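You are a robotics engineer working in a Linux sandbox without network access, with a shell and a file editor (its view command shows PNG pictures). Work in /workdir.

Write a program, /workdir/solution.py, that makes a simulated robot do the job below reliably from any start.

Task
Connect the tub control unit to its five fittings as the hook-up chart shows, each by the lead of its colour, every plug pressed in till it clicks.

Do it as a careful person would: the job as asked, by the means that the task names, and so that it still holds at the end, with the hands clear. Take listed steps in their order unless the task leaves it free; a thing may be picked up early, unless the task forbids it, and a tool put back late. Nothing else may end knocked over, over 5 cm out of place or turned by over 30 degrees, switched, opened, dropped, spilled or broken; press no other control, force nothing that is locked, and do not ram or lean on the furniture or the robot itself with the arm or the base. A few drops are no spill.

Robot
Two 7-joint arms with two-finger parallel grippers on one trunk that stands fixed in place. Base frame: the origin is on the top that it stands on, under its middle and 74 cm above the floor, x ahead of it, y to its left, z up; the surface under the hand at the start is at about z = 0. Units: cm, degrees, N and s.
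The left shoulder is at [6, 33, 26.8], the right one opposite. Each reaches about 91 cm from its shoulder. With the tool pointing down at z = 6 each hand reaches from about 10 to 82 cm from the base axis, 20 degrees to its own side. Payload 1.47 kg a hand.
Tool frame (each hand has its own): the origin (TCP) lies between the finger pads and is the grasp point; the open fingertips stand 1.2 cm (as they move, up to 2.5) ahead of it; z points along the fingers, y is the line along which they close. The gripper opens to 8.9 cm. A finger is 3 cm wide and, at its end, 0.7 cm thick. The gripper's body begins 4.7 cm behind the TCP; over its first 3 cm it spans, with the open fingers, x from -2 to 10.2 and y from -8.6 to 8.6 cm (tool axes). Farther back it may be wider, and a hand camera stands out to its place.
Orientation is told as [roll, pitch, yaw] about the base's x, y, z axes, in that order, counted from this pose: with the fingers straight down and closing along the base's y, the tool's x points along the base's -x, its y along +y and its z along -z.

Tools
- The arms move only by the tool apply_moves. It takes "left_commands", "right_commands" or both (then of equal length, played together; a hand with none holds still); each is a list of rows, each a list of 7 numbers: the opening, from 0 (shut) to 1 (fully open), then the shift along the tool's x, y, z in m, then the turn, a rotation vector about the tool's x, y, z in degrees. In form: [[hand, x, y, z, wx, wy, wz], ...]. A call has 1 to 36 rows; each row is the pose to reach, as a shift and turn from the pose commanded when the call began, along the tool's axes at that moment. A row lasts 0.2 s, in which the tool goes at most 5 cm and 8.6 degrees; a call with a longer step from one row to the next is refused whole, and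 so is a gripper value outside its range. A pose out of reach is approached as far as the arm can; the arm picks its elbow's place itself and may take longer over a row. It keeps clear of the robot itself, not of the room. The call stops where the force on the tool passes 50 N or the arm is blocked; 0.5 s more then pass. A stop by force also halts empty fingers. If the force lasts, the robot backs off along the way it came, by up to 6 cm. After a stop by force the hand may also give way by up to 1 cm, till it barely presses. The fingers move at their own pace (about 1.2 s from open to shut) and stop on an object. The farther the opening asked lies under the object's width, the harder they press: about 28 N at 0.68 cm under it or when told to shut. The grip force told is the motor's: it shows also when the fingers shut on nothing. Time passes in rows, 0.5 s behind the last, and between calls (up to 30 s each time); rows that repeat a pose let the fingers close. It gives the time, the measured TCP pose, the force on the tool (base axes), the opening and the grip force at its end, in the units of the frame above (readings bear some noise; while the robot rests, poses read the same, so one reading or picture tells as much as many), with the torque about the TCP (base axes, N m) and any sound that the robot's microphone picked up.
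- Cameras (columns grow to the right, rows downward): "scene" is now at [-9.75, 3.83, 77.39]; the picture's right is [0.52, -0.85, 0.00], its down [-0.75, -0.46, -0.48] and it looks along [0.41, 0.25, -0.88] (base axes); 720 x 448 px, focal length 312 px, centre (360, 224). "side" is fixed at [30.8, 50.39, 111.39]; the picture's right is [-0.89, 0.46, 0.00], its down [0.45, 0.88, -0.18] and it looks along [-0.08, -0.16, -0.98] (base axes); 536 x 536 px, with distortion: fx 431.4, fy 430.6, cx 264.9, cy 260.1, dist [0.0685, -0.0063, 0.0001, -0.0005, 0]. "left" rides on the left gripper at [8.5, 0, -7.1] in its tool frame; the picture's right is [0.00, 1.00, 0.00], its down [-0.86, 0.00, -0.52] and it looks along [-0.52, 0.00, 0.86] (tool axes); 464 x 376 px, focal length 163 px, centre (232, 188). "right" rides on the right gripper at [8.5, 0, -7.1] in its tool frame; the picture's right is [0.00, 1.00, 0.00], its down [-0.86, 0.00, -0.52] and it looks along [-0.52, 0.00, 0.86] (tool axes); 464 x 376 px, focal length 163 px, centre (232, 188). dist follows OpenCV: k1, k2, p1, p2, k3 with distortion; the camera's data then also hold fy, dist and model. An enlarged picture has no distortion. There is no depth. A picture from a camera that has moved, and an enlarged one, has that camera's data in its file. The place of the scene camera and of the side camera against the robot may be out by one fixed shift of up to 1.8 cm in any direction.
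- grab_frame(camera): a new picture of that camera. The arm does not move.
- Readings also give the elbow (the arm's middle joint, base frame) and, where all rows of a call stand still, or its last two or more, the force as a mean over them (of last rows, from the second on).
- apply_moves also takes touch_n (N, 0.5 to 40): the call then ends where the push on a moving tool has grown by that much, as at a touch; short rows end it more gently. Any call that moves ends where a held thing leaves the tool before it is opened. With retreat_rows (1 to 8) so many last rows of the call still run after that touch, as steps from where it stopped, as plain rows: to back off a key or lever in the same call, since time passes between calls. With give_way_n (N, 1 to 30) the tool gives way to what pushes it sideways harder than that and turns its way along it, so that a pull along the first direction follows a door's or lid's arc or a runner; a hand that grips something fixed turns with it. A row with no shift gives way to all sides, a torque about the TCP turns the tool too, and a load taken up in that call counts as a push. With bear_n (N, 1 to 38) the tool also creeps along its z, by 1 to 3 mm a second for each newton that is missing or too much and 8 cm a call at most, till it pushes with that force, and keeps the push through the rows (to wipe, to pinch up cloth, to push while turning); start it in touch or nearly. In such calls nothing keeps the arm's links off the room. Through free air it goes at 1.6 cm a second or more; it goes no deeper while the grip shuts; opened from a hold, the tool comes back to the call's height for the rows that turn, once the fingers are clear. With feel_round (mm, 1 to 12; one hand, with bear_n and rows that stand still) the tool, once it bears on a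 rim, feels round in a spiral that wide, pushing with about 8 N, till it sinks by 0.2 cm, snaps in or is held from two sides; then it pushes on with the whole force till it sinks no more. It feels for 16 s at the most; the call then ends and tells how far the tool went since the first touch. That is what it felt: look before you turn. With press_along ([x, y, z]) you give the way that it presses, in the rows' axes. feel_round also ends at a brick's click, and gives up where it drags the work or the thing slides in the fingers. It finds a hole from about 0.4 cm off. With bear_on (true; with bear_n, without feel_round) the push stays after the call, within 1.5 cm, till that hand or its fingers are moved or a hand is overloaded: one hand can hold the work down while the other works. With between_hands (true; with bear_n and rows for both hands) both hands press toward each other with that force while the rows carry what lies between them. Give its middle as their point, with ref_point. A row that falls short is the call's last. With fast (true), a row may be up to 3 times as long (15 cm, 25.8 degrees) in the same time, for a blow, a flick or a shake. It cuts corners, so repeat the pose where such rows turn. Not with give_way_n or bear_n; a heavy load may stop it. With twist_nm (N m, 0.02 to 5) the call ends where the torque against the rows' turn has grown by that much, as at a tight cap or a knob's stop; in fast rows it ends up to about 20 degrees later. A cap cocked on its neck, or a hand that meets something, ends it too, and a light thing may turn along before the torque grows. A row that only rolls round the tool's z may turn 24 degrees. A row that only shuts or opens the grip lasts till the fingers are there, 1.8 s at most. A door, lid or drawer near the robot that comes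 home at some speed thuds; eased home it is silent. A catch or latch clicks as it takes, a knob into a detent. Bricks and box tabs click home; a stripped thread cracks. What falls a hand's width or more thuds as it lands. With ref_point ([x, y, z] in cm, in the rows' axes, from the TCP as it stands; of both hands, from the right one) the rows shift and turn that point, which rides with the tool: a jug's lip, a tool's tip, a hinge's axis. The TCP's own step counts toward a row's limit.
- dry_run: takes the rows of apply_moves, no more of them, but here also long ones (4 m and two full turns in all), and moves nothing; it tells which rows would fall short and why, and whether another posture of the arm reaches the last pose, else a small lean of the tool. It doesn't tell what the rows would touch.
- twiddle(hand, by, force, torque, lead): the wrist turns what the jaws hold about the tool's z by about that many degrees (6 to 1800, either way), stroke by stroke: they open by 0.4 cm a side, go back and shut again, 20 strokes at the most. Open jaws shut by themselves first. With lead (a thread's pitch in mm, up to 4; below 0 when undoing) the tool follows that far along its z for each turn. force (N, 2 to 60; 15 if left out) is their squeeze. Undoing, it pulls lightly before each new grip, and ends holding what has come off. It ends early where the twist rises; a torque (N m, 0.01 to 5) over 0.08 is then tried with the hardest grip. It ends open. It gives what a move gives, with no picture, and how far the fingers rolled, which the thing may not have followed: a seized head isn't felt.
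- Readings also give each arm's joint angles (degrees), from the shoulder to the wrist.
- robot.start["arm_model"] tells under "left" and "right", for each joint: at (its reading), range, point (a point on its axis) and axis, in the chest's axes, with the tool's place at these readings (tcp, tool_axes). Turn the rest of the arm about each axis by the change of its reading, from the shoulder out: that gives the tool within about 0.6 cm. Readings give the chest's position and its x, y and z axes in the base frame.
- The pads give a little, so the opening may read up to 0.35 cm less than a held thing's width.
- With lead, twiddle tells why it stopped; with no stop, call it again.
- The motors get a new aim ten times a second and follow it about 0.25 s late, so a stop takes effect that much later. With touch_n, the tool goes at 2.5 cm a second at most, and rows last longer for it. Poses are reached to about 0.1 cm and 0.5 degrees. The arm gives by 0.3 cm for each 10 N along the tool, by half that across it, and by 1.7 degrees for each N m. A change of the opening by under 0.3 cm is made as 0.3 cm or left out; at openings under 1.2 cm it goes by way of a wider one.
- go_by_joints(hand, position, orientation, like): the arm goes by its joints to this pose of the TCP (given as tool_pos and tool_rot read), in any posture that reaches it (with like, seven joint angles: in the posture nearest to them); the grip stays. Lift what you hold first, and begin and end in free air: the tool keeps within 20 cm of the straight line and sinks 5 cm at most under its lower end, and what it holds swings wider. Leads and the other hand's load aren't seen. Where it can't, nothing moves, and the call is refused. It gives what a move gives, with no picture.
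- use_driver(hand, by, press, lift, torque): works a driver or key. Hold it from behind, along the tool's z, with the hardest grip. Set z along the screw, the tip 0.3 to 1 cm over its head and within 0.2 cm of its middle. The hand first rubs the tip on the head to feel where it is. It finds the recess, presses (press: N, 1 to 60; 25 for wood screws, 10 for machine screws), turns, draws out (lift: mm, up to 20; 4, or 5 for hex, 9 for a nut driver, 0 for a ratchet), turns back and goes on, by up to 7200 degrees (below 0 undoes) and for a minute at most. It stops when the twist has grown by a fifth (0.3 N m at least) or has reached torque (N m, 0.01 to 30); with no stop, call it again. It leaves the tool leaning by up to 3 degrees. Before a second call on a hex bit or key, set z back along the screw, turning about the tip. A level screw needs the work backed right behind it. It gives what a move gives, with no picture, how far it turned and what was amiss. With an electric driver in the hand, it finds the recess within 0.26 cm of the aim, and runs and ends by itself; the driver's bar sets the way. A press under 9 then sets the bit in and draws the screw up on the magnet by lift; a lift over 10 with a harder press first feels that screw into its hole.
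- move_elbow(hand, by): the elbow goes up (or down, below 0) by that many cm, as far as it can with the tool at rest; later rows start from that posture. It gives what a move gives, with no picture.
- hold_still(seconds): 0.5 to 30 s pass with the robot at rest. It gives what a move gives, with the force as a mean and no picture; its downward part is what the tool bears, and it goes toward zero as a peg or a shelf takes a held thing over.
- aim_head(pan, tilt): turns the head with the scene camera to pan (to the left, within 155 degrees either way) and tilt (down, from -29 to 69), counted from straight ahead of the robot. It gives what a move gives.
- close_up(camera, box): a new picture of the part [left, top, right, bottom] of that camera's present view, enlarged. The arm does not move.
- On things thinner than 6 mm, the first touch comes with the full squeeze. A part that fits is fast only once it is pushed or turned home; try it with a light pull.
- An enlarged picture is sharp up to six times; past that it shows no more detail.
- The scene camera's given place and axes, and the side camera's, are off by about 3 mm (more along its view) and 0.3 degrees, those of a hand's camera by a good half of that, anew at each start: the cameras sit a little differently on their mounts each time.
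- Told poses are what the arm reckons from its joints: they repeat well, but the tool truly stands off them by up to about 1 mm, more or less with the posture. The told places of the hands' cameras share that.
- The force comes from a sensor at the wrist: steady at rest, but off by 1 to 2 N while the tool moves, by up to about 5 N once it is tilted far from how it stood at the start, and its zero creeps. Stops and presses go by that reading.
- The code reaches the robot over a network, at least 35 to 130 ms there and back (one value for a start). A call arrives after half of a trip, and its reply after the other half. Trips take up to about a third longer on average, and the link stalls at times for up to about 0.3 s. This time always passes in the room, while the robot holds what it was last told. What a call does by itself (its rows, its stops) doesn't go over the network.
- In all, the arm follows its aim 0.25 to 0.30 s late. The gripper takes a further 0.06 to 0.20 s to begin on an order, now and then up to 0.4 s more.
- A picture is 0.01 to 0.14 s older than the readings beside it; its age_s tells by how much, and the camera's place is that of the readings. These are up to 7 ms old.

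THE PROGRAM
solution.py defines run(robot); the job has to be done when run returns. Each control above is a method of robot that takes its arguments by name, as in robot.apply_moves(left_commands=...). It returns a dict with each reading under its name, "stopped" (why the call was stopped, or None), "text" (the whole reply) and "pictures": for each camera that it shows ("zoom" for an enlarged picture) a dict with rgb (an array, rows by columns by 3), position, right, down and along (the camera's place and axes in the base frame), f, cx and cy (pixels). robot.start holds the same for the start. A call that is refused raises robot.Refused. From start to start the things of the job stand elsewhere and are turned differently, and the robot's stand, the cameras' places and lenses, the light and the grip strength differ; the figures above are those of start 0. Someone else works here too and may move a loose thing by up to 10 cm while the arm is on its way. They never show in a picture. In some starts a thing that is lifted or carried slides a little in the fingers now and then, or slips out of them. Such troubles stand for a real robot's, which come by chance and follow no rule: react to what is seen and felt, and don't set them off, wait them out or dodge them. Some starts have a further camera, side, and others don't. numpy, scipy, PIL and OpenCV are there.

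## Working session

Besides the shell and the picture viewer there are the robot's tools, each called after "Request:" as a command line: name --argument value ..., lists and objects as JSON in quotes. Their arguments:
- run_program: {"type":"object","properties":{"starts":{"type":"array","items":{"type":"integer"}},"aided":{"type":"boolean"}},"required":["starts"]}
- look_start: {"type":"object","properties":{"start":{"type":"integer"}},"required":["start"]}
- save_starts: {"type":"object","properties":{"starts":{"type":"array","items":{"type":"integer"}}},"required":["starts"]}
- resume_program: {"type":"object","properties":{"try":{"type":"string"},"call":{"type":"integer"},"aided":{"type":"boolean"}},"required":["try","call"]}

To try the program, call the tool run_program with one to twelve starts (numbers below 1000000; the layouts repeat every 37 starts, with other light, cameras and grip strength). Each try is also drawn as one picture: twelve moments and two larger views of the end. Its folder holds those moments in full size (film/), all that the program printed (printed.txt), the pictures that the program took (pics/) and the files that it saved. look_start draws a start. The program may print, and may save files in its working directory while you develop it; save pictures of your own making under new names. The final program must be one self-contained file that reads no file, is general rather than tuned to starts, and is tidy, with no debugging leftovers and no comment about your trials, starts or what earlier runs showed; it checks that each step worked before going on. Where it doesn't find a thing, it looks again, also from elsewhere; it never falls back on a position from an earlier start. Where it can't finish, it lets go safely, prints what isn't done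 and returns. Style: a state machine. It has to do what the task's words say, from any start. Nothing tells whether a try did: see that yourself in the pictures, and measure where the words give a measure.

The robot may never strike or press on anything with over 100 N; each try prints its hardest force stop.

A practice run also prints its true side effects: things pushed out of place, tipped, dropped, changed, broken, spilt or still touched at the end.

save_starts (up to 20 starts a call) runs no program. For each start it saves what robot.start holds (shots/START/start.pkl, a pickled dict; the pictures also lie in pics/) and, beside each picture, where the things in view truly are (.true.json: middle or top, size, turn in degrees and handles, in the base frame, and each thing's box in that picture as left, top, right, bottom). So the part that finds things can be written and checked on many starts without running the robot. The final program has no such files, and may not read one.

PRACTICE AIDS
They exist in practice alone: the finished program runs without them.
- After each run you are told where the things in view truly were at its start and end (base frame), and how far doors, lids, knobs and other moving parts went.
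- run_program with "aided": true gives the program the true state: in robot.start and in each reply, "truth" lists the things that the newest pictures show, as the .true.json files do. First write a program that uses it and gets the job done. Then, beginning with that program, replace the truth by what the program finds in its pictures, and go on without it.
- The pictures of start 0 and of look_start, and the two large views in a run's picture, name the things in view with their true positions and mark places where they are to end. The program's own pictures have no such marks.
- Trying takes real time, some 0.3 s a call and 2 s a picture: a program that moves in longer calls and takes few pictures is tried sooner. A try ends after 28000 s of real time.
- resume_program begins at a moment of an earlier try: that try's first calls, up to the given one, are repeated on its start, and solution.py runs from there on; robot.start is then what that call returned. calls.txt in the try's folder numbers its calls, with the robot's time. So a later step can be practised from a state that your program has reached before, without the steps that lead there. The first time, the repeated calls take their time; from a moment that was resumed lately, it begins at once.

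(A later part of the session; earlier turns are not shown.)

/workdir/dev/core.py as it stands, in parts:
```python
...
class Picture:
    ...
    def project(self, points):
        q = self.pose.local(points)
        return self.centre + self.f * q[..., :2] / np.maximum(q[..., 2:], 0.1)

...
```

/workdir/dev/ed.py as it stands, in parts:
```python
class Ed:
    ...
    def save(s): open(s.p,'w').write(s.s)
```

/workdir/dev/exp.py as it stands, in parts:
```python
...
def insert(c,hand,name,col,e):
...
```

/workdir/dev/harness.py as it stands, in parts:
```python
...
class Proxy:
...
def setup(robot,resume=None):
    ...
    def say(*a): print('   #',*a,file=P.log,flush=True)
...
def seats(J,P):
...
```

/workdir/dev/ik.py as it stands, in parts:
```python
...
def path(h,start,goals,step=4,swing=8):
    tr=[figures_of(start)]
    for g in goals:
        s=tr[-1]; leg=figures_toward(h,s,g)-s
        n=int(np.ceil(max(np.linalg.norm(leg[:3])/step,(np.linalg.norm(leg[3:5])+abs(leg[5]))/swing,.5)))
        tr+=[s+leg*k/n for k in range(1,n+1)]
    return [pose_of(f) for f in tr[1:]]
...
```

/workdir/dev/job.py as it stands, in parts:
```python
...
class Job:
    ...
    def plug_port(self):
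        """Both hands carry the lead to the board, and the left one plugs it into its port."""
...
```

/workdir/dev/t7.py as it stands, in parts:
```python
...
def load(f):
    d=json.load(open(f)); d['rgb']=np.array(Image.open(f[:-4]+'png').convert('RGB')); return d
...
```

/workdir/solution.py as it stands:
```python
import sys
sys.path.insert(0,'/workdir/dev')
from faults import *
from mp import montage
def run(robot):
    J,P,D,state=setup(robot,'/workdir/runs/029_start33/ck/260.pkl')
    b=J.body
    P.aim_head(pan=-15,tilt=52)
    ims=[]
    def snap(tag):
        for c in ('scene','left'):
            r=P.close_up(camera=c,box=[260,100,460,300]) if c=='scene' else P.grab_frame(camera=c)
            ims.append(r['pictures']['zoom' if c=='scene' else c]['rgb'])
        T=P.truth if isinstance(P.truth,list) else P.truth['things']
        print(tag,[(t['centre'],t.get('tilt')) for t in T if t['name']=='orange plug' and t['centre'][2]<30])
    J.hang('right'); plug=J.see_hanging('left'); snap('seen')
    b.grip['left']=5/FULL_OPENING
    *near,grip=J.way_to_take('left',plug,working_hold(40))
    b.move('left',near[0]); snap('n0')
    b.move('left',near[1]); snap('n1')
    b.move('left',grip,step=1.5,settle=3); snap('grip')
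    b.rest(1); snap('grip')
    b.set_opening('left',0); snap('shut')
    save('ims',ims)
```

```bash
cd /workdir && cat dev/core.py dev/body.py
```

```text
import cv2
import numpy as np
from numpy.lib.stride_tricks import sliding_window_view
from scipy.optimize import least_squares, linear_sum_assignment, minimize
from scipy.spatial.transform import Rotation

# ---------------------------------------------------------------- the parts (cm, degrees)

SLOPE = 25.0            # of the board
PORT_HEIGHT = 5.4       # of the row of ports over the table
SLAB_DEPTH = 3.2        # of the board itself under the face of the sockets
# Sockets on the board's face: to the right of port 3, and up the slope from it.
SOCKETS = {1: (-8.8, 0), 2: (-4.4, 0), 3: (0, 0), 4: (4.4, 0), 5: (8.8, 0),
           'DRAIN': (-16.7, 10.8), 'KEYPAD': (-7.8, 10.8), 'LIGHT': (1.2, 10.8),
           'LEVEL': (9.0, 10.8), 'HEAT': (16.7, 10.8)}
PIN = {'blue': 1.3, 'red': 1.0, 'yellow': 1.0, 'green': 3.0, 'orange': 3.0}
LONG = 2.0              # a pin that is longer counts as a long one
BODY, BOOT, RADIUS = 3.0, 1.2, 0.75
FLAT = 'blue'           # its plugs are oblong and go in with their wide way up the slope

UP = np.array([0.0, 0.0, 1.0])
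TOOL_DOWN = np.diag([-1.0, 1.0, -1.0])
LENS = np.array([8.5, 0.0, -7.1])
FULL_OPENING = 8.88
SWING_FILTER = np.convolve(np.ones(5), np.ones(5)) / 25
HANDS = ('left', 'right')
OTHER = {'left': 'right', 'right': 'left'}
SHOULDER = {'left': np.array([6.0, 33.0, 26.8]), 'right': np.array([6.0, -33.0, 26.8])}


# ---------------------------------------------------------------- geometry

def unit(v):
    v = np.asarray(v, float)
    return v / np.linalg.norm(v)


def across(v, axis):
    return unit(v - (np.asarray(v, float) @ axis) * axis)


def turn(axis, degrees):
    return Rotation.from_rotvec(unit(axis) * degrees, degrees=True).as_matrix()


def heading(degrees):
    return np.array([np.cos(np.radians(degrees)), np.sin(np.radians(degrees)), 0.0])


def bearing(v):
    return np.degrees(np.arctan2(v[1], v[0]))


def angle(a, b):
    return np.degrees(np.arccos(np.clip(unit(a) @ unit(b), -1, 1)))


def wrap(degrees, period=360.0):
    return (degrees + period / 2) % period - period / 2


def frame(z, x):
    z = unit(z)
    x = across(x, z)
    return np.stack([x, np.cross(z, x), z], 1)


class Pose:
    """A place p and axes R (as columns)."""

    def __init__(self, p, R):
        self.p, self.R = np.array(p, float), np.array(R, float)

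    def __mul__(self, other):
        return Pose(self.at(other.p), self.R @ other.R)

    def at(self, local):
        return self.p + np.asarray(local, float) @ self.R.T

    def local(self, point):
        return (np.asarray(point, float) - self.p) @ self.R

    def inverse(self):
        return Pose(-self.R.T @ self.p, self.R.T)

    def shifted(self, by):
        return Pose(self.p + by, self.R)

    def nudged(self, change):
        return self * Pose(change[:3], Rotation.from_rotvec(change[3:], degrees=True).as_matrix())

    x = property(lambda self: self.R[:, 0])
    y = property(lambda self: self.R[:, 1])
    z = property(lambda self: self.R[:, 2])


def apart(a, b):
    """A distance between poses in cm, with four degrees counting as one."""
    return np.linalg.norm(a.p - b.p) + np.degrees(Rotation.from_matrix(a.R.T @ b.R).magnitude()) / 4


def upright(place, camera_bearing, lean=0.0):
    """Tool pose with the camera on the given side and the fingers down, leaning toward that side."""
    side = heading(camera_bearing)
    return Pose(place, turn(np.cross(side, UP), lean) @ frame(-UP, side))


def figures_of(pose):
    """A tool pose as six figures: its place, the least turn from straight down, the camera's bearing."""
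    axis = np.cross(-UP, pose.z)
    tilt = axis / max(np.linalg.norm(axis), 1e-9) * angle(-UP, pose.z)
    return np.array([*pose.p, *tilt[:2], bearing(Rotation.from_rotvec(-tilt, degrees=True).apply(pose.x))])


def pose_of(figures):
    tilt = Rotation.from_rotvec([*figures[3:5], 0], degrees=True).as_matrix()
    return Pose(figures[:3], tilt @ upright(figures[:3], figures[5]).R)


def figures_toward(hand, start, goal):
    """The goal's figures, such that the camera doesn't turn past the shoulder, where the wrist ends."""
    end = figures_of(goal)
    out_start, out_end = (bearing(figures[:3] - SHOULDER[hand]) for figures in (start, end))
    roll = wrap(end[5] - start[5])
    if abs(roll) > 25:
        roll = wrap(end[5] - out_end) - wrap(start[5] - out_start) + wrap(out_end - out_start)
    end[5] = start[5] + roll
    return end


def viewpoint(lens, target, camera_side):
    """Tool pose that shows the target in the free part of the hand camera's picture."""
    R = frame(np.asarray(target, float) - lens, camera_side)
    return Pose(np.asarray(lens, float) - R @ LENS, R)


def board_pose(x, y, z, yaw):
    """Origin in port 3; x along the row of ports, y up the slope, z out of the face."""
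    normal = UP * np.cos(np.radians(SLOPE)) - heading(yaw) * np.sin(np.radians(SLOPE))
    return Pose([x, y, z], frame(normal, heading(yaw - 90)))


def socket_points(board):
    return board.at([[*place, 0.0] for place in SOCKETS.values()])


class Picture:
    def __init__(self, data, mount=None):
        self.rgb = data['rgb']
        self.f, self.centre = data['f'], np.array([data['cx'], data['cy']]) - 0.5
        self.told = Pose(data['position'], frame(data['along'], data['right']))
        self.pose = self.told if mount is None else self.told.nudged(mount)
        self.size = np.array(self.rgb.shape[1::-1])

    def project(self, points):
        q = self.pose.local(points)
        return self.centre + self.f * q[..., :2] / np.maximum(q[..., 2:], 0.1)

    def depth(self, point):
        return self.pose.local(point)[..., 2]

    def ray(self, pixel):
        return unit(self.pose.R @ np.append((np.asarray(pixel) - self.centre) / self.f, 1.0))

    def shows(self, points, margin=0):
        uv = self.project(points)
        return ((uv >= margin) & (uv <= self.size - 1 - margin)).all(-1)

    def sample(self, image, points):
        """Values of an image of this picture's size at a grid of points in space."""
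        uv = self.project(points).astype(np.float32)
        return cv2.remap(image, uv[..., 0], uv[..., 1], cv2.INTER_LINEAR)

    def gray(self):
        return cv2.cvtColor(self.rgb, cv2.COLOR_RGB2GRAY).astype(np.float32)


def grid(pose, half_width, half_height, step):
    """Points of a patch of a pose's x-y plane, laid out as a picture."""
    a = np.arange(-round(half_width / step), round(half_width / step) + 1) * step
    b = np.arange(-round(half_height / step), round(half_height / step) + 1) * step
    return pose.p + a[None, :, None] * pose.x + b[:, None, None] * pose.y


# ---------------------------------------------------------------- seeing the board

def search_board(picture):
    """The board's pose from the pattern of its ten sockets, or None."""
    gray = cv2.GaussianBlur(picture.gray(), (0, 0), 0.8)
    radius = 1.0 * picture.f / (picture.pose.p[2] - 7.0)
    ring = [cv2.warpAffine(gray, np.float32([[1, 0, dx], [0, 1, dy]]), gray.shape[::-1])
            for dx, dy, _ in radius * np.array([heading(a) for a in range(0, 360, 30)])]
    darkest = np.min(ring, 0)
    spots = cv2.dilate(np.clip((darkest - gray) / (darkest + 20), 0, 0.25), np.ones((3, 3), np.uint8))
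    floor = grid(Pose([22, 30, 0], np.eye(3)), 14, 18, 0.2)
    best = (0.0, None)
    for yaw in np.arange(-35, 35.1, 1.0):
        score = sum(picture.sample(spots, floor + point)
                    for point in socket_points(board_pose(0, 0, PORT_HEIGHT, yaw)))
        if score.max() > best[0]:
            x, y, _ = floor[score >= score.max()].mean(0)
            best = (score.max(), (x, y, PORT_HEIGHT, yaw))
    return best[1] if best[0] > 1.4 else None


def hole_pixel(picture, socket):
    """Pixel of the middle of the dark hole near a socket's expected pose, or None."""
    step = 0.04
    points = grid(socket, 1.8, 1.8, step)
    if not picture.shows(points[[0, 0, -1, -1], [0, -1, 0, -1]]).all():
        return None
    patch = cv2.GaussianBlur(picture.sample(picture.gray(), points), (0, 0), 1.0)
    middle = len(patch) // 2
    rows, columns = np.indices(patch.shape)
    rough = cv2.GaussianBlur(patch, (0, 0), 5.0) - cv2.GaussianBlur(patch, (0, 0), 16.0)
    rough[np.hypot(rows - middle, columns - middle) > 0.75 / step] = np.inf
    seed = np.unravel_index(rough.argmin(), rough.shape)
    off = np.hypot(rows - seed[0], columns - seed[1]) * step
    dark, light = np.median(patch[off < 0.15]), np.percentile(patch[(off > 0.6) & (off < 1.0)], 65)
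    labels = cv2.connectedComponents((patch < (dark + light) / 2).astype(np.uint8))[1]
    hole = labels == labels[seed]
    if light - dark < 25 or not labels[seed] or not 0.2 < hole.sum() * step ** 2 < 1.8:
        return None
    centre = points[hole].mean(0)
    if np.linalg.norm(points[hole] - centre, axis=1).max() > 1.05:
        return None
    return picture.project(centre)


def fit_board(guess, sightings):
    """Fits the board's pose and both hand cameras' mounting errors to the holes seen.

    A sighting is (hand, picture, index of the socket, pixel). Gives the board's figures,
    the mounts and the miss of each sighting in cm.
    """
    def misses(state):
        points = socket_points(board_pose(*state[:4]))
        mounts = dict(zip(HANDS, state[4:].reshape(2, 6)))
        out = []
        for hand, picture, index, pixel in sightings:
            q = picture.told.nudged(mounts[hand]).local(points[index])
            out.append(q[:2] - (pixel - picture.centre) / picture.f * q[2])
        return np.array(out)

    def residuals(state):
        miss = misses(state).ravel() / 0.04
        return np.concatenate([miss / (1 + (miss / 3) ** 2) ** 0.25, state[4:] / 0.25,
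                               [(state[2] - PORT_HEIGHT) / 0.5]])

    state = least_squares(residuals, np.append(guess, np.zeros(12))).x
    return state[:4], dict(zip(HANDS, state[4:].reshape(2, 6))), np.linalg.norm(misses(state), axis=1)
from core import *

# ---------------------------------------------------------------- the robot


class Setback(Exception):
    """A step did not work out. The job goes on from what the hands then hold.

    If a hanging plug could not be taken, its lead is hung up anew, turned by twist.
    """

    def __init__(self, trouble, twist=25):
        super().__init__(trouble)
        self.twist = twist


class Body:
    """The robot's controls in terms of poses in the base frame."""

    def __init__(self, robot):
        self.robot, self.state, self.sounds = robot, robot.start, []
        self.grip = {hand: 1.0 for hand in HANDS}
        self.mount = {hand: np.zeros(6) for hand in HANDS}
        self.lens = {hand: robot.start['pictures'][hand] for hand in HANDS}
        self.camera = {hand: self.pose(hand).inverse() * Picture(self.lens[hand]).told for hand in HANDS}

    def do(self, control, **arguments):
        self.state = getattr(self.robot, control)(**arguments)
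        self.sounds += [line for line in self.state['text'].splitlines() if line.startswith('heard')]

    def pose(self, hand):
        turned = Rotation.from_euler('xyz', self.state[hand + '_tool_rot'], degrees=True)
        return Pose(self.state[hand + '_tool_pos'], turned.as_matrix() @ TOOL_DOWN)

    def joints(self, hand):
        return np.array(self.state[hand + '_joint angles'])

    def force(self, hand):
        return np.array(self.state.get(hand + '_mean force', self.state[hand + '_wrist_force']))

    def opening(self, hand):
        return self.state[hand + '_gripper_width']

    def holds_plug(self, hand):
        return self.grip[hand] == 0 and 1.25 < self.opening(hand) < 1.9

    def rest(self, seconds):
        self.do('hold_still', seconds=seconds)

    def raise_elbow(self, hand):
        self.do('move_elbow', hand=hand, by=25)

    def rows(self, hand, start, poses):
        return [[self.grip[hand], *map(float, start.local(pose.p) / 100),
                 *map(float, Rotation.from_matrix(start.R.T @ pose.R).as_rotvec(degrees=True))]
                for pose in poses]

    def track(self, ways, step, swing):
        """The figures of each hand, row by row, from where it is through its list of poses."""
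        track = [np.array([figures_of(self.pose(hand)) for hand in ways])]
        for goals in zip(*ways.values()):
            start = track[-1]
            leg = np.array([figures_toward(*args) for args in zip(ways, start, goals)]) - start
            turned = np.linalg.norm(leg[:, 3:5], axis=1) + np.abs(leg[:, 5])
            count = int(np.ceil(max(np.linalg.norm(leg[:, :3], axis=1).max() / step, turned.max() / swing, 0.5)))
            track += [start + leg * row / count for row in range(1, count + 1)]
        return np.array(track)

    def follow(self, ways, step=4.0, swing=8.0, settle=2, smooth=False, **options):
        """Takes each hand through its list of poses, all in step. False if it didn't get there.

        Smooth moves are averaged over the period of a hanging lead, so that it hardly swings.
        """
        track = self.track(ways, step, swing)
        calls = int(np.ceil((len(track) - 1) / min(24, 168 // swing)))
        for rows in np.array_split(np.arange(1, len(track)), calls):
            part = track[rows[0] - 1:rows[-1] + 1]
            if smooth:
                part = np.pad(part, ((7, 8), (0, 0), (0, 0)), 'edge')
                part = np.concatenate([part[:1], sliding_window_view(part, 9, 0) @ SWING_FILTER])
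            part = np.pad(part, ((0, settle if rows[-1] == len(track) - 1 else 0), (0, 0), (0, 0)), 'edge')[:37]
            poses = {hand: [pose_of(figures) for figures in part[:, k]] for k, hand in enumerate(ways)}
            self.do('apply_moves', **options, **{
                hand + '_commands': self.rows(hand, poses[hand][0], poses[hand][1:]) for hand in ways})
            if self.state['stopped']:
                return False
            if any(apart(self.pose(hand), poses[hand][-1]) > 1.0 for hand in ways):
                self.rest(0.5)
            if any(apart(self.pose(hand), poses[hand][-1]) > 1.5 for hand in ways):
                return False
        return True

    def attempt(self, hand, *poses, **options):
        return self.follow({hand: poses}, **options)

    def move_both(self, ways, **options):
        if not self.follow(ways, **options):
            raise Setback(self.state['stopped'] or 'a pose was out of reach')

    def move(self, hand, *poses, **options):
        self.move_both({hand: poses}, **options)

    def assume(self, hand, pose, posture):
        """Goes to a pose in free air by the joints, so that the arm's posture doesn't drift over time."""
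        turned = Rotation.from_matrix(pose.R @ TOOL_DOWN.T).as_euler('xyz', degrees=True)
        try:
            self.do('go_by_joints', hand=hand, position=pose.p.tolist(), orientation=turned.tolist(), like=posture)
        except self.robot.Refused:
            self.move(hand, pose)

    def can_reach(self, hand, *poses):
        way = [pose_of(figures) for figures in self.track({hand: poses}, 20.0, 30.0)[:, 0]]
        return 'fall short' not in self.robot.dry_run(**{hand + '_commands': self.rows(hand, way[0], way[1:])})['text']

    def nudge(self, hand, shift, rows=3, **options):
        """Shifts the pose that the hand is told to keep, whatever pushes it off that pose."""
        start = self.pose(hand)
        self.do('apply_moves', **options, **{hand + '_commands': self.rows(hand, start, [start.shifted(shift)] * rows)})

    def set_opening(self, hand, cm):
        self.grip[hand] = float(np.clip(cm / FULL_OPENING, 0, 1))
        self.nudge(hand, np.zeros(3), 2)

    def look(self, hand):
        return Picture(self.robot.grab_frame(camera=hand)['pictures'][hand], self.mount[hand])

    def look_at(self, hand, points, margin=6):
        """An enlarged picture of the part of a hand camera's view that holds these points."""
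        view = Picture(self.lens[hand])
        view.pose = (self.pose(hand) * self.camera[hand]).nudged(self.mount[hand])
        size = view.size.astype(float)
        uv = view.project(np.reshape(points, (-1, 3)))
        low, high = np.clip(uv.min(0) - margin, 0, size), np.clip(uv.max(0) + margin, 0, size)
        span = size * np.clip(((high - low) / size).max(), 1 / 6, 1)
        corner = np.clip((low + high - span) / 2, 0, size - span)
        box = [float(v) for v in (*corner, *(corner + span))]
        return Picture(self.robot.close_up(camera=hand, box=box)['pictures']['zoom'], self.mount[hand])
```

```bash
cd /workdir && cat dev/harness.py dev/faults.py dev/wrap_faults.py dev/build.py; ls runs | tail -30; ls runs/030_start11 runs/030_start11/ck
```

```text
"""Practice harness: logs, checkpoints, overlays."""
import sys,pickle,time,os,traceback,re
import job
from job import *
from dbg import *
LAY=pickle.load(open('/workdir/dev/layouts.pkl','rb'))
class Proxy:
    def __init__(s,robot,n=0): s.__dict__.update(r=robot,n=n,Refused=robot.Refused,start=robot.start,log=open('log.txt','w'),last=None,truth=None)
    def __getattr__(s,name):
        f=getattr(s.r,name)
        def call(**kw):
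            s.n+=1
            try: rep=f(**kw)
            except s.Refused as e:
                print(s.n,name,'REFUSED',e,file=s.log,flush=True); raise
            if rep.get('truth'): s.truth=rep['truth']
            line='%d %s'%(s.n,name)
            if 't' in rep and 'left_tool_pos' in rep:
                hs=[h for h in HANDS if h+'_commands' in kw or kw.get('hand')==h]
                line+=' t%.1f'%rep['t']
                for h in hs:
                    line+=' | %s n%d p%s F%s w%.2f q%s'%(h[0],len(kw.get(h+'_commands',[])),np.round(rep[h+'_tool_pos'],2).tolist(),np.round(rep.get(h+'_mean force',rep[h+'_wrist_force']),1).tolist(),rep[h+'_gripper_width'],[round(x) for x in rep[h+'_joint angles']])
            ex=[l[:260] for l in extra(rep) if l.strip() and not l.startswith(('picture','Picture'))] if name not in('grab_frame','close_up','move_elbow') else []
            print(line,' '.join(ex).replace('\n',' '),file=s.log,flush=True)
            return rep
        return call
def vs_truth(P,colour,plug):
    if not P.truth: return ''
    T=[t for t in (P.truth if isinstance(P.truth,list) else P.truth['things']) if t['name']==colour+' plug']
    if not T: return ''
    c=plug.at([0,0,(PIN[colour]-4.2)/2]); t=min(T,key=lambda t:np.linalg.norm(c-t['centre']))
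    return 'TRUE-mine %s yaw %s tilt %s (mine %.0f)'%(plug.local(t['centre'])-plug.local(c),t.get('yaw'),t.get('tilt'),angle(plug.z,-UP))
def setup(robot,resume=None):
    N=0
    if resume:
        st=pickle.load(open(resume,'rb')); N=st['n']
        robot.start['pictures']=st['body']['lens']
    P=Proxy(robot,N); J=Job(P); state='survey'
    if resume:
        J.__dict__.update(st['job']); J.body.__dict__.update(st['body']); state=st['state']
        if 'left_tool_pos' in robot.start: J.body.state=robot.start
    D={'pics':[]}; T0=time.time()
    def say(*a): print('   #',*a,file=P.log,flush=True)
    J.__dict__['say']=say
    def checkpoint(state):
        b={k:v for k,v in J.body.__dict__.items() if k!='robot'}
        b['state']={k:v for k,v in b['state'].items() if k not in('pictures','truth')}
        os.makedirs('ck',exist_ok=True)
        pickle.dump(dict(n=P.n,state=state,body=b,job={k:v for k,v in J.__dict__.items() if k!='body' and not callable(v)}),open('ck/%d.pkl'%P.n,'wb'))
    def wrap_state(name):
        f=getattr(J,name)
        def g():
            checkpoint(name); say('[%d t%.0f r%.0f]'%(P.n,J.body.state['t'],time.time()-T0),name,J.todo[0][0] if J.todo else '')
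            try: return f()
            except Setback as e:
                print('   # SETBACK',e,file=P.log,flush=True); raise
        J.__dict__[name]=g
    for name in STATES:
        if hasattr(J,name): wrap_state(name)
    fit0=job.fit_plug
    def fit(colour,pictures,guess,leeway,*a,**k):
        plug,q=fit0(colour,pictures,guess,leeway,*a,**k)
        who=sys._getframe(1).f_code.co_name
        d=guess.inverse()*plug
        print('   # fit',len(D['pics']),who,colour,'q%.2f'%q,'mid',middle_of(plug),'ax',plug.z,'wide %.0f'%bearing(plug.y),'d',middle_of(d)+[0,0,1.5],Rotation.from_matrix(d.R).as_rotvec(degrees=True).round(0),vs_truth(P,colour,plug),file=P.log,flush=True)
        for p in pictures: D['pics'].append(('%d %s %.2f'%(P.n,who[:8],q),p,None,plug,colour,guess))
        return plug,q
    job.fit_plug=fit
    return J,P,D,state
STATES=['survey','read_chart','pick','take','let_hang','plug_port','plug_fitting','unplug','recover','finish','inspect','give_up']
def start_number():
    return int(re.search(r'start(\d+)',os.path.basename(os.getcwd())).group(1))
def true_chart(J,n=None):
    t=[t for t in LAY[(start_number() if n is None else n)%37] if t['name']=='hook-up chart']
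    c,yaw=(t[0]['centre'],t[0]['yaw']) if t else ([60,30,13.4],-90)
    J.chart=chart_pose(*(np.array(c)+heading(yaw-90)*0.65)[:2],yaw)
    J.rows=J.todo=sorted([('blue',1,'KEYPAD'),('red',2,'DRAIN'),('green',3,'LEVEL'),('yellow',4,'LIGHT'),('orange',5,'HEAT')],key=lambda r:ORDER.index(r[2])); J.rows=list(J.rows)
def seats(J,P):
    if not P.truth or J.board is None: return
    T=P.truth if isinstance(P.truth,list) else P.truth['things']; out=[]
    for colour,*names in J.rows:
        for name in names:
            S=Pose(board_pose(20.55,30,5.4,0).at([*SOCKETS[name],0]),J.board.R)
            d=[S.local(t['centre'])+[0,0,(PIN[colour]-4.2)/2] for t in T if t['name']==colour+' plug']
            d=min(d,key=np.linalg.norm) if d else None
            out.append('%s %s'%(name,'?' if d is None else '%.2f'%d[2] if np.hypot(*d[:2])<0.5 else 'OUT'))
    print('   # seats',', '.join(out),file=P.log,flush=True)
    if sys._getframe(1).f_code.co_name=='go': print('seats',', '.join(out))
def go(robot,resume=None,patch=None):
    J,P,D,state=setup(robot,resume)
    if patch: patch(J,P,D)
    try: J.run(state)
    except Exception: traceback.print_exc(file=sys.stdout)
    finally:
        seats(J,P); save('D',D); print('END n',P.n,'t',J.body.state['t'],'seated',list(J.seated))
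"""Faults made on purpose, to practise the recoveries."""
from harness import *
def slip(J,hand):
    b=J.body; J.say('FAULT: slip',hand); b.set_opening(hand,4); b.rest(1.5); b.set_opening(hand,0); raise Setback('slipped (made)')
def once(J,name,colour,fault,after=False,times=1):
    f=getattr(J,name); left=[times]
    def g(*a):
        hit=J.todo and J.colour==colour and left[0]>0
        if hit and not after: left[0]-=1; fault(*a)
        r=f(*a)
        if hit and after: left[0]-=1; fault(*a)
        return r
    J.__dict__[name]=g
def drop_over_board(J,colour,y):
    def fault(holder):
        J.body.move(holder,upright([34,55,54],30,15),upright([35,y,54],0,15),step=3.0,swing=6.0,smooth=True); slip(J,holder)
    once(J,'hang',colour,fault)
def drop_at_station(J,colour): once(J,'hang',colour,lambda holder:slip(J,holder),after=True)
def drop_at_fitting(J,colour,late):
    f=J.plug_in; left=[1]
    def g(hand,name):
        if hand=='right' and J.colour==colour and left: left.pop(); slip(J,'right')
        return f(hand,name)
    if late: J.plug_in=g
    else: once(J,'plug_fitting',colour,lambda:slip(J,'right'))
def drop_at_port(J,colour,which):
    f=J.plug_in; left=[1]
    def g(hand,name):
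        if hand=='left' and J.colour==colour and left: left.pop(); slip(J,which)
        return f(hand,name)
    J.plug_in=g
def pull_port(J,colour):
    def fault():
        b=J.body; J.say('FAULT: pull port'); keep=dict(J.seated); del J.seated[J.fitting]
        Job.unplug(J); b.move('left',b.pose('left').shifted([-1,-3,0])); b.set_opening('left',4); J.held={}; J.seated=keep
        b.move('left',b.pose('left').shifted([2,0,14])); b.move('left',upright([30,58,38],60)); J.go_to('left',PARK['left'])
    once(J,'inspect',colour,fault)
def never(J,colour):
    f=J.plug_in
    def g(hand,name):
        if hand=='right' and J.colour==colour: raise Setback('made')
        return f(hand,name)
    J.plug_in=g
def off(J,table):
    f=J.plug_in
    def g(hand,name):
        if name in table:
            hold=J.held[hand]; hold.pose=hold.pose.shifted(table.pop(name)*hold.pose.x); J.say('FAULT: off',name)
            c=J.check_hold; n=[1]
            J.check_hold=lambda *a,**k:(True if n and n.pop() else c(*a,**k))
        return f(hand,name)
    J.plug_in=g
import sys
sys.path.insert(0,'/workdir/dev')
from faults import *
def patch(J,P,D):
    n=start_number()
    if n==2: drop_over_board(J,'red',32)
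    if n==3: drop_at_fitting(J,'red',False); drop_at_fitting(J,'green',True)
    if n==5: drop_at_port(J,'blue','left'); drop_at_port(J,'green','right')
    if n==6: drop_over_board(J,'yellow',36)
    if n==9: pull_port(J,'orange')
    if n==11: never(J,'green')
    if n==16: drop_at_station(J,'red'); drop_at_station(J,'blue'); drop_at_station(J,'orange')
    if n==18: off(J,{2:0.7,'DRAIN':-0.7,1:-0.7,'KEYPAD':0.7,5:0.7,'HEAT':-0.7,3:-0.7,'LEVEL':0.7})
    if n==35: drop_at_fitting(J,'blue',True); drop_at_fitting(J,'yellow',False)
def run(robot): go(robot,None,patch)
"""Concatenates the modules into one self-contained solution.py."""
import re,sys
HEAD='''"""Connects the tub control unit to its five fittings, as the hook-up chart shows.

The hand cameras find the board and the chart. Then, lead by lead: one hand lifts the lead by a plug, the other takes
the plug that hangs down, and the first takes its own plug anew in the same way, so that both are held fit for plugging
in. The left hand presses its plug into the port, the right hand its plug into the fitting, each till it clicks.

Job is the state machine. After a setback it goes on from what the hands hold and what is plugged in.
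Lengths are in cm, angles in degrees, forces in N.
"""
import time
from contextlib import suppress

import cv2
import numpy as np
from numpy.lib.stride_tricks import sliding_window_view
from scipy.optimize import least_squares, linear_sum_assignment, minimize
from scipy.spatial.transform import Rotation
'''
parts=[]
for name in ('core','plugs','chart','room','body','job'):
    s=open('/workdir/dev/%s.py'%name).read()
    s=re.sub(r'^(import|from) .*\n','',s,flags=re.M).strip('\n')
    parts.append(s)
out=HEAD+'\n'+'\n\n\n'.join(parts)+'\n\n\ndef run(robot):\n    Job(robot).run()\n'
open(sys.argv[1] if len(sys.argv)>1 else '/workdir/solution.py','w').write(out)
print(out.count('\n'),'lines; longest',max(map(len,out.splitlines())))
028_start13
028_start17
028_start4
028_start7
029_start1
029_start14
029_start15
029_start17
029_start22
029_start24
029_start27
029_start33
029_start36
029_start8
030_start11
030_start16
030_start18
030_start2
030_start29
030_start3
030_start34
030_start35
030_start36
030_start5
030_start6
030_start9
031_start48
031_start55
032_start11
033_start33
runs/030_start11:
D.pkl
calls.txt
ck
film
film.png
log.txt
pics
printed.txt
solution.py

runs/030_start11/ck:
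0.pkl
119.pkl
122.pkl
134.pkl
152.pkl
157.pkl
183.pkl
184.pkl
185.pkl
20.pkl
202.pkl
204.pkl
222.pkl
23.pkl
248.pkl
277.pkl
280.pkl
293.pkl
311.pkl
316.pkl
331.pkl
35.pkl
360.pkl
384.pkl
387.pkl
400.pkl
417.pkl
422.pkl
437.pkl
465.pkl
467.pkl
468.pkl
469.pkl
470.pkl
471.pkl
474.pkl
485.pkl
507.pkl
53.pkl
537.pkl
545.pkl
560.pkl
58.pkl
591.pkl
598.pkl
613.pkl
646.pkl
653.pkl
668.pkl
702.pkl
709.pkl
724.pkl
74.pkl
756.pkl
767.pkl
780.pkl
798.pkl
803.pkl
819.pkl
844.pkl
864.pkl
867.pkl
98.pkl
```

```bash
cd /workdir && grep -E "# \[|SETBACK|FAULT" runs/030_start11/log.txt | sed -n 30,80p; cat dev/lg.sh; cat dev/mp.py; cat dev/insp.py
```

```text
   # [384 t665 r2295] inspect orange
   # [387 t670 r2299] pick green
   # [400 t691 r2336] take green
   # [417 t715 r2401] let_hang green
   # [422 t736 r2452] take green
   # [437 t752 r2493] plug_port green
   # [465 t804 r2734] plug_fitting green
   # SETBACK made
   # [467 t808 r2755] recover green
   # [467 t808 r2755] plug_fitting green
   # SETBACK made
   # [468 t810 r2759] recover green
   # [468 t810 r2759] plug_fitting green
   # SETBACK made
   # [469 t811 r2762] recover green
   # [469 t811 r2762] plug_fitting green
   # SETBACK made
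   # [470 t812 r2766] recover green
   # [470 t812 r2766] plug_fitting green
   # SETBACK made
   # [471 t813 r2769] recover green
   # [474 t838 r2856] unplug green
   # [485 t861 r2961] take green
   # [507 t895 r3071] plug_port green
   # SETBACK the plug did not click
   # [537 t952 r3322] recover green
   # [537 t952 r3322] let_hang green
   # [545 t978 r3403] take green
   # [560 t995 r3449] plug_port green
   # SETBACK the plug did not click
   # [591 t1040 r3646] recover green
   # [591 t1040 r3646] let_hang green
   # [598 t1065 r3725] take green
   # [613 t1084 r3772] plug_port green
   # SETBACK the plug did not click
   # [646 t1130 r3969] recover green
   # [646 t1130 r3969] let_hang green
   # [653 t1155 r4046] take green
   # [668 t1174 r4092] plug_port green
   # SETBACK the plug did not click
   # [702 t1222 r4300] recover green
   # [702 t1222 r4300] let_hang green
   # [709 t1246 r4357] take green
   # [724 t1264 r4393] plug_port green
   # SETBACK the plug did not click
   # [756 t1311 r4538] recover green
   # [756 t1311 r4538] give_up green
   # [767 t1365 r4661] pick yellow
   # [780 t1390 r4695] take yellow
   # [798 t1418 r4763] let_hang yellow
   # [803 t1438 r4808] take yellow
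#!/bin/bash
# lg.sh run from to [width]
awk -v a=$2 -v b=$3 '{ if ($1 ~ /^[0-9]+$/) n=$1; if (n>=a && n<=b) print }' /workdir/runs/$1/log.txt | grep -v "close_up\|grab_frame\|move_elbow" | sed 's/apply_moves/mv/; s/, /,/g; s/  */ /g; s/stopped in row.*changed by as much.*/TOUCH/; s/ hand out of reach,approached as far as the arm can//' | cut -c1-${4:-170}
import pickle,sys,numpy as np,cv2
from PIL import Image
def montage(ims,cols,path='/workdir/dev/m.png',labels=None,scale=1):
    ims=[cv2.resize(i,None,fx=scale,fy=scale,interpolation=cv2.INTER_AREA if scale<1 else cv2.INTER_CUBIC) if scale!=1 else i.copy() for i in ims]
    h=max(i.shape[0] for i in ims); w=max(i.shape[1] for i in ims)
    rows=(len(ims)+cols-1)//cols
    M=np.zeros((rows*h,cols*w,3),np.uint8)
    for k,i in enumerate(ims):
        if i.ndim==2: i=np.dstack([i]*3)
        i=np.ascontiguousarray(i)
        cv2.putText(i,str(labels[k] if labels is not None else k),(4,16),0,0.55,(255,0,255),2)
        M[k//cols*h:k//cols*h+i.shape[0],k%cols*w:k%cols*w+i.shape[1]]=i
    Image.fromarray(M).save(path)
if __name__=='__main__':
    P=pickle.load(open(sys.argv[1]+'/pics.pkl','rb'))
    idx=list(map(int,sys.argv[3:])) or list(range(len(P)))
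    montage([P[i]['rgb'] for i in idx],int(sys.argv[2]),labels=idx)
import sys,re,glob,os,cv2,numpy as np
sys.path.insert(0,'/workdir/dev')
from mp import montage
from PIL import Image
import json
k=int(sys.argv[1]); ims=[];lab=[]
for r in sorted(sum((glob.glob('/workdir/runs/'+a+'*') for a in sys.argv[2:]),[])):
    c=[]
    for f in sorted(glob.glob(r+'/pics/*_zoom.json'),key=lambda f:int(os.path.basename(f).split('_')[0])):
        j=json.load(open(f)); p=np.array(j['position'])
        if np.linalg.norm(p-[26.03, 27.52, 44.99])<0.8: c.append(f)
    if len(c)>k:
        im=np.array(Image.open(c[k].replace('.json','.png')).convert('RGB')); ims.append(im[:,60:400]); lab.append(r.split('/')[-1])
montage(ims,5,labels=lab,scale=0.92)
```

```bash
cd /workdir && cat > solution.py <<'EOF'
import sys
sys.path.insert(0,'/workdir/dev')
from faults import *
from mp import montage
def run(robot):
    J,P,D,state=setup(robot,'/workdir/runs/030_start11/ck/560.pkl')
    b=J.body; J.missed={3}
    ims=[]
    def snap(tag):
        r=P.close_up(camera='scene',box=[270,150,450,262]); ims.append(r['pictures']['zoom']['rgb'])
    rake=J.rake
    def g(hand,name):
        snap('a'); rake(hand,name); snap('b')
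    J.rake=g
    try:
        print(J.plug_port())
    except Setback as e: print('SETBACK',e)
    snap('c')
    seats(J,P); save('ims',ims); save('D',D)
EOF
python3 - <<'EOF'
import pickle,sys
sys.path.insert(0,'/workdir/dev')
from job import *
st=pickle.load(open('/workdir/runs/030_start11/ck/560.pkl','rb'))
print(st['state'],st['job'].keys(), st['body']['state'].get('head pan, tilt'))
s=pickle.load(open('/workdir/shots/11/start.pkl','rb')) if __import__('os').path.exists('/workdir/shots/11/start.pkl') else None
if s:
    P=Picture(s['pictures']['scene']); print(P.project([20.55,30,5.4]),P.size)
EOF
```

```text
plug_port dict_keys(['board', 'chart', 'rows', 'todo', 'held', 'seated', 'tried_grips', 'setbacks', 'twist']) [27.8, 63.6]
[316.42690167 208.68085679] [720 448]
```

```bash
cd /workdir && sed -i 's/box=\[270,150,450,262\]/box=[246,160,390,250]/' solution.py
```

```text
(no output)
```

Request:
resume_program --try "030_start11" --call 560 --aided true

```text
start 11: the program ran to its end; ended at 1010 s after 9 calls; force stops 0; side effects: none; picture: runs/034_start11/film.png
truly, at the start (base frame, cm): red lead middle [42.0, 64.2, 0.3]; red plug middle [39.1, 53.7, 0.7], turned -168.0 degrees; red plug middle [45.7, 55.1, 0.7], turned -168.0 degrees; blue lead middle [35.7, 71.0, 0.3]; blue plug middle [31.5, 61.3, 0.8], turned 175.0 degrees; blue plug middle [38.3, 60.7, 0.8], turned 175.0 degrees; yellow lead middle [17.5, 61.8, 0.3]; yellow plug middle [9.0, 55.6, 0.7], turned 145.0 degrees; yellow plug middle [14.6, 51.7, 0.7], turned 145.0 degrees; green lead middle [12.0, -6.9, 0.3]; green plug middle [12.0, 4.6, 0.8], turned -17.0 degrees; green plug middle [18.5, 2.6, 0.8], turned -17.0 degrees; orange lead middle [29.1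, -7.1, 0.3]; orange plug middle [23.7, 2.9, 0.8], turned 11.0 degrees; orange plug middle [30.4, 4.2, 0.8], turned 11.0 degrees; hook-up chart middle [62.3, 21.8, 13.4], turned -99.0 degrees
truly, at the end (base frame, cm): red lead middle [20.4, 43.9, 11.1]; red plug middle [29.6, 46.7, 11.5], turned -141.0 degrees; red plug middle [19.9, 34.4, 6.9], turned -71.0 degrees; blue lead middle [21.7, 33.6, 10.8]; blue plug middle [29.4, 37.7, 11.6], turned 180.0 degrees; blue plug middle [19.5, 38.7, 7.1], turned 0.0 degrees; yellow lead middle [17.5, 61.8, 0.3]; yellow plug middle [9.0, 55.6, 0.7], turned 145.0 degrees; yellow plug middle [14.6, 51.7, 0.7], turned 145.0 degrees; green lead middle [40.2, 1.5, 0.7]; green plug middle [31.6, 5.3, 0.8], turned -164.0 degrees; green plug middle [34.4, -4.5, 0.8], turned -57.0 degrees; orange lead middle [21.1, 14.1, 10.1]; orange plug middle [30.1, 13.3, 10.6], turned 45.0 degrees; orange plug middle [20.3, 21.2, 5.9], turned -18.0 degrees; hook-up chart middle [62.3, 21.8, 13.4], turned -99.0 degrees
SETBACK the plug has slid in the right hand
```

```bash
cd /workdir; cut -c1-260 runs/034_start11/log.txt; echo; bash dev/lg.sh 030_start11 560 572 260
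```

```text
   # [560 t996 r0] plug_port green
561 apply_moves t1001.4 | l n22 p[34.58, 5.23, 29.49] F[-0.1, 0.6, -0.2] w0.00 q[-10, 8, 41, 102, 23, 100, 45] | r n22 p[36.32, -14.47, 29.4] F[0.1, -1.9, 0.9] w0.00 q[2, -14, 6, 126, 36, 90, 55] 
562 move_elbow t1002.3 | l n0 p[34.59, 5.23, 29.49] F[0.0, 0.4, -0.2] w0.00 q[-10, 8, 41, 102, 23, 100, 45] 
563 move_elbow t1003.2 | r n0 p[36.32, -14.46, 29.41] F[0.2, -2.0, 1.0] w0.00 q[2, -14, 6, 126, 36, 90, 55] 
564 apply_moves t1005.7 | l n10 p[34.64, 28.1, 29.39] F[0.0, 0.7, -0.2] w0.00 q[-24, -5, 24, 112, 11, 111, 14] | r n10 p[36.3, 8.58, 29.45] F[0.1, -1.6, 0.6] w0.00 q[16, 3, 23, 110, 42, 70, 77] 
565 move_elbow t1006.6 | l n0 p[34.63, 28.11, 29.39] F[0.1, 0.2, -0.3] w0.00 q[-24, -5, 24, 112, 11, 111, 14] 
566 move_elbow t1007.5 | r n0 p[36.3, 8.55, 29.44] F[0.0, -1.9, 0.5] w0.00 q[16, 3, 23, 110, 42, 70, 77] 
567 apply_moves t1010.0 | l n9 p[18.55, 30.05, 17.57] F[-0.1, 0.0, -0.4] w0.00 q[-14, -48, 25, 160, 11, 92, -13] | r n9 p[20.8, 13.49, 22.33] F[-0.2, -1.8, 0.5] w0.00 q[26, -8, 34, 134, 58, 46, 81] 
568 close_up 
   # fit 0 check_hold green q0.00 mid [20.51 13.99 20.45] ax [ 0.  0. -1.] wide -150 d [ 0.  0. -0.] [0. 0. 0.] TRUE-mine [13.08 -5.18 18.76] yaw -164.0 tilt 90 (mine 0)
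   # fit 1 check_hold green q0.00 mid [20.51 13.99 21.45] ax [ 0.  0. -1.] wide -150 d [ 0.  0. -0.] [0. 0. 0.] TRUE-mine [13.08 -5.18 19.76] yaw -164.0 tilt 90 (mine 0)
   # fit 2 check_hold green q0.00 mid [20.52 13.99 19.45] ax [ 0.  0. -1.] wide -150 d [ 0.  0. -0.] [0. 0. 0.] TRUE-mine [13.08 -5.18 17.76] yaw -164.0 tilt 90 (mine 0)
   # SETBACK the plug has slid in the right hand
569 close_up 
   # seats 1 0.53, KEYPAD 0.43, 2 0.03, DRAIN 0.10, 3 OUT, LEVEL OUT, 4 OUT, LIGHT OUT, 5 -0.04, HEAT 0.08

 # fit 123 check_hold green q0.93 mid [ 41.26 -14.82 18.68] ax [ 0.72 0.22 -0.66] wide 10 d [-0.14 -0.03 0.1 ] [-0. -0. -0.] TRUE-mine [ 0.14 -0.05 -0.06] yaw 141.0 tilt 49 (mine 49)
 # fit 124 check_hold green q0.83 mid [ 41.13 -15.09 18.83] ax [ 0.65 0.43 -0.63] wide 10 d [-0.36 -0.03 0.84] [-0. 12. 0.] TRUE-mine [ 0.11 -0.05 0.25] yaw 141.0 tilt 49 (mine 51)
 # fit 125 check_hold green q0.93 mid [ 41.27 -14.83 18.68] ax [ 0.72 0.22 -0.66] wide 10 d [-0.15 -0.03 -0.9 ] [-0. -0. -0.] TRUE-mine [ 0.15 -0.05 -0.07] yaw 141.0 tilt 49 (mine 49)
 # [560 t995 r3449] plug_port green
561 mv t1000.9 | l n22 p[34.52,5.13,29.39] F[-0.0,0.4,-0.2] w1.48 q[-14,8,44,103,23,100,45] | r n22 p[36.27,-14.51,29.41] F[0.2,-1.7,0.2] w1.48 q[2,-14,6,126,36,90,55] 
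564 mv t1005.2 | l n10 p[34.46,28.21,29.29] F[-0.0,0.6,-0.4] w1.48 q[-28,-5,27,113,12,111,14] | r n10 p[36.31,8.59,29.28] F[0.1,-1.2,0.6] w1.48 q[16,3,23,110,42,70,78] 
567 mv t1009.4 | l n9 p[18.46,29.92,17.65] F[-0.4,-0.1,-0.6] w1.48 q[-16,-49,27,160,13,93,-14] | r n9 p[20.78,13.41,22.41] F[-0.2,-2.1,0.5] w1.48 q[26,-8,34,134,58,47,81] 
 # fit 126 check_hold green q0.93 mid [20.3 14.22 20.48] ax [-0.03 0.01 -1. ] wide -150 d [-0.37 -0. 0.05] [-1. -1. -0.] TRUE-mine [ 0.26 0.01 -0.03] yaw 17.0 tilt 1 (mine 2)
 # fit 127 check_hold green q0.64 mid [20.55 13.79 21.5 ] ax [-0.03 0.05 -1. ] wide -150 d [ 0.13 -0. 0.03] [-0. -3. -0.] TRUE-mine [-0.15 0.01 1.01] yaw 17.0 tilt 1 (mine 3)
 # fit 128 check_hold green q0.93 mid [20.29 14.22 20.47] ax [-0.03 0.01 -1. ] wide -150 d [-0.37 -0. -0.95] [-1. -2. -0.] TRUE-mine [ 0.27 0.01 -0.03] yaw 17.0 tilt 1 (mine 2)
 # fit 129 check_hold green q0.93 mid [18.24 30.07 15.54] ax [ 0.24 -0.01 -0.97] wide -100 d [-0.11 -0.02 0.13] [-0. 2. -0.] TRUE-mine [0.15 0.03 0. ] yaw 41.0 tilt 13 (mine 14)
 # fit 130 check_hold green q0.92 mid [18.11 30.09 15.56] ax [ 0.3 -0.02 -0.95] wide -100 d [-0.24 -0.03 1.09] [-0. 5. -0.] TRUE-mine [0.22 0.03 0.06] yaw 41.0 tilt 13 (mine 17)
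 # fit 131 check_hold green q0.93 mid [18.24 30.06 15.54] ax [ 0.26 -0.01 -0.97] wide -100 d [-0.11 -0.02 -0.87] [-0. 3. -0.] TRUE-mine [0.13 0.03 0.01] yaw 41.0 tilt 13 (mine 15)
570 mv t1012.6 | l n9 p[17.18,30.05,11.85] F[-0.1,0.1,-0.0] w1.48 q[-6,-67,28,176,20,84,-11] 
571 mv t1014.0 | l n4 p[18.04,29.92,12.17] F[-0.1,-0.0,-0.2] w1.48 q[-7,-64,28,175,20,83,-11] 
572 mv t1015.6 | l n5 p[18.13,29.95,12.05] F[-0.1,0.0,-0.2] w1.48 q[-8,-63,28,175,20,82,-12] 
```

View /workdir/runs/034_start11/film.png

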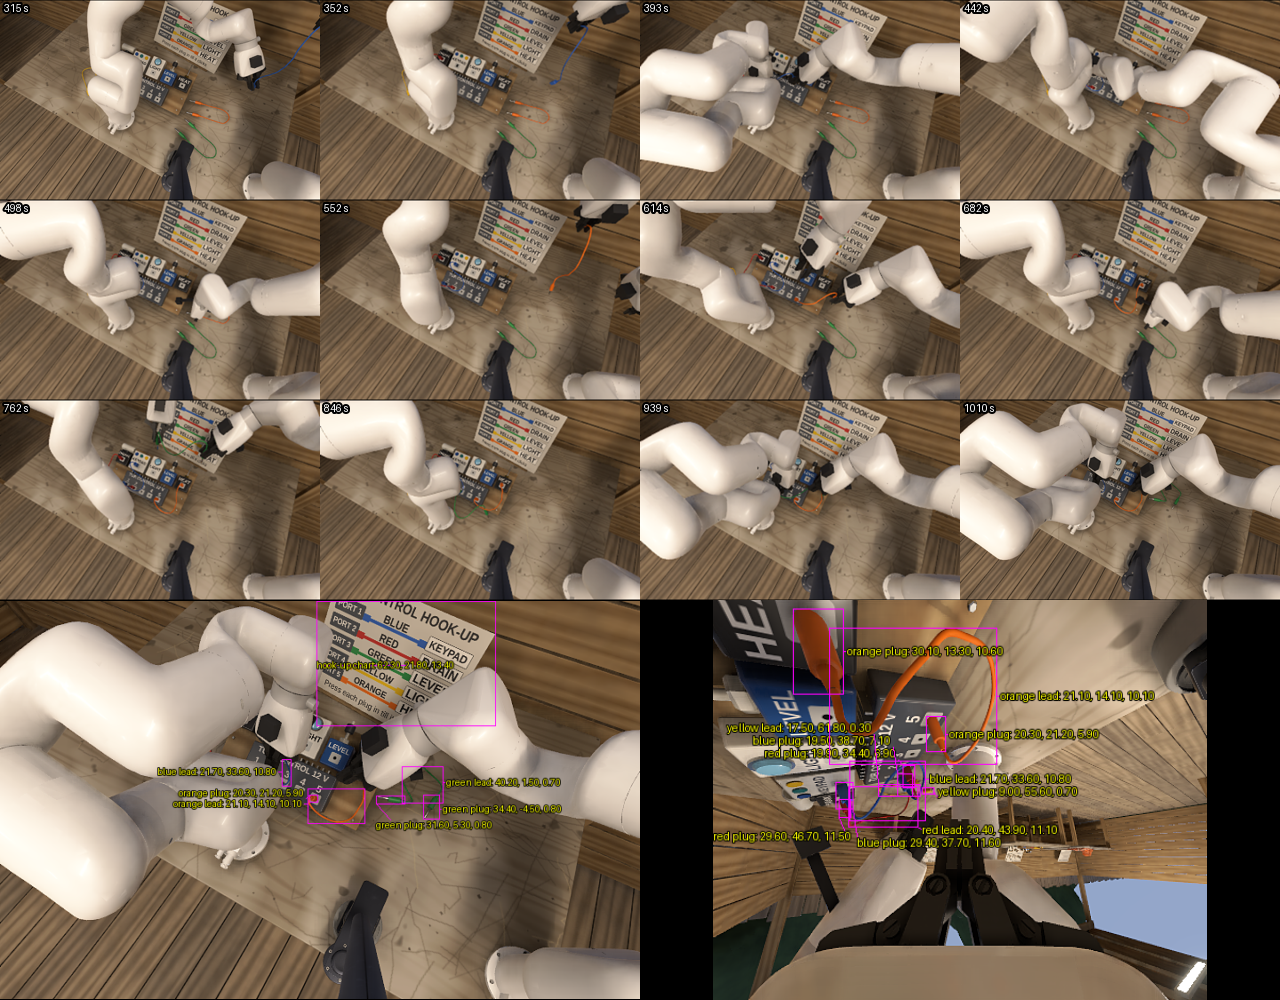

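```bash
cd /workdir && cat > solution.py <<'EOF'
import sys
sys.path.insert(0,'/workdir/dev')
from faults import *
from mp import montage
def run(robot):
    J,P,D,state=setup(robot,'/workdir/runs/030_start11/ck/560.pkl')
    b=J.body; J.missed={3,'LEVEL',4,'LIGHT'}; J.setbacks=0
    ims=[]
    def snap(hand):
        r=P.close_up(camera='scene',box=[246,160,390,250]); ims.append(r['pictures']['zoom']['rgb'])
        ims.append(P.grab_frame(camera=hand)['pictures'][hand]['rgb'])
    rake=J.rake
    def g(hand,name):
        J.say('RAKE',name); snap(hand); rake(hand,name); snap(hand)
    J.rake=g
    try: J.run('choose')
    except Exception: traceback.print_exc(file=sys.stdout)
    seats(J,P); save('ims',ims); save('D',D)
EOF
```

```text
(no output)
```

Request:
resume_program --try "030_start11" --call 560 --aided true

```text
start 11: the program ran to its end; ended at 1819 s after 439 calls; force stops 0; side effects: none; picture: runs/035_start11/film.png
truly, at the start (base frame, cm): red lead middle [42.0, 64.2, 0.3]; red plug middle [39.1, 53.7, 0.7], turned -168.0 degrees; red plug middle [45.7, 55.1, 0.7], turned -168.0 degrees; blue lead middle [35.7, 71.0, 0.3]; blue plug middle [31.5, 61.3, 0.8], turned 175.0 degrees; blue plug middle [38.3, 60.7, 0.8], turned 175.0 degrees; yellow lead middle [17.5, 61.8, 0.3]; yellow plug middle [9.0, 55.6, 0.7], turned 145.0 degrees; yellow plug middle [14.6, 51.7, 0.7], turned 145.0 degrees; green lead middle [12.0, -6.9, 0.3]; green plug middle [12.0, 4.6, 0.8], turned -17.0 degrees; green plug middle [18.5, 2.6, 0.8], turned -17.0 degrees; orange lead middle [29.1, -7.1, 0.3]; orange plug middle [23.7, 2.9, 0.8], turned 11.0 degrees; orange plug middle [30.4, 4.2, 0.8], turned 11.0 degrees; hook-up chart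 middle [62.3, 21.8, 13.4], turned -99.0 degrees
truly, at the end (base frame, cm): red lead middle [20.4, 43.9, 11.1]; red plug middle [29.6, 46.7, 11.5], turned -140.0 degrees; red plug middle [19.9, 34.4, 6.9], turned -71.0 degrees; blue lead middle [21.5, 33.6, 10.8]; blue plug middle [29.4, 37.7, 11.6], turned 180.0 degrees; blue plug middle [19.5, 38.7, 7.1], turned 0.0 degrees; yellow lead middle [22.5, 31.1, 12.9]; yellow plug middle [19.9, 25.6, 6.9], turned -18.0 degrees; yellow plug middle [29.8, 28.7, 11.5], turned -124.0 degrees; green lead middle [29.5, -10.9, 1.0]; green plug middle [28.1, -14.2, 0.8], turned -101.0 degrees; green plug middle [34.8, -16.1, 0.8], turned -99.0 degrees; orange lead middle [21.1, 14.1, 10.1]; orange plug middle [30.1, 13.3, 10.6], turned 45.0 degrees; orange plug middle [20.3, 21.2, 5.9], turned -18.0 degrees
Setback in "take": the hanging plug was not seen well enough
Setback in "take": the hanging plug was not seen well enough
Setback in "take": the hanging plug was not seen well enough
Setback in "plug_port": a pose was out of reach
Setback in "plug_port": a pose was out of reach
Setback in "take": the plug hangs awkwardly
Setback in "take": the fingers did not close on the plug
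Setback in "take": the hanging plug was not seen well enough
Setback in "plug_port": a pose was out of reach
Setback in "plug_port": a pose was out of reach
Setback in "pick": the plug is not where it was
Setback in "pick": the plug is not where it was
Setback in "pick": the plug is not where it was
Setback in "pick": the plug is not where it was
Setback in "take": the hanging plug was not seen
Not done: the green lead from port 3 to LEVEL.
```

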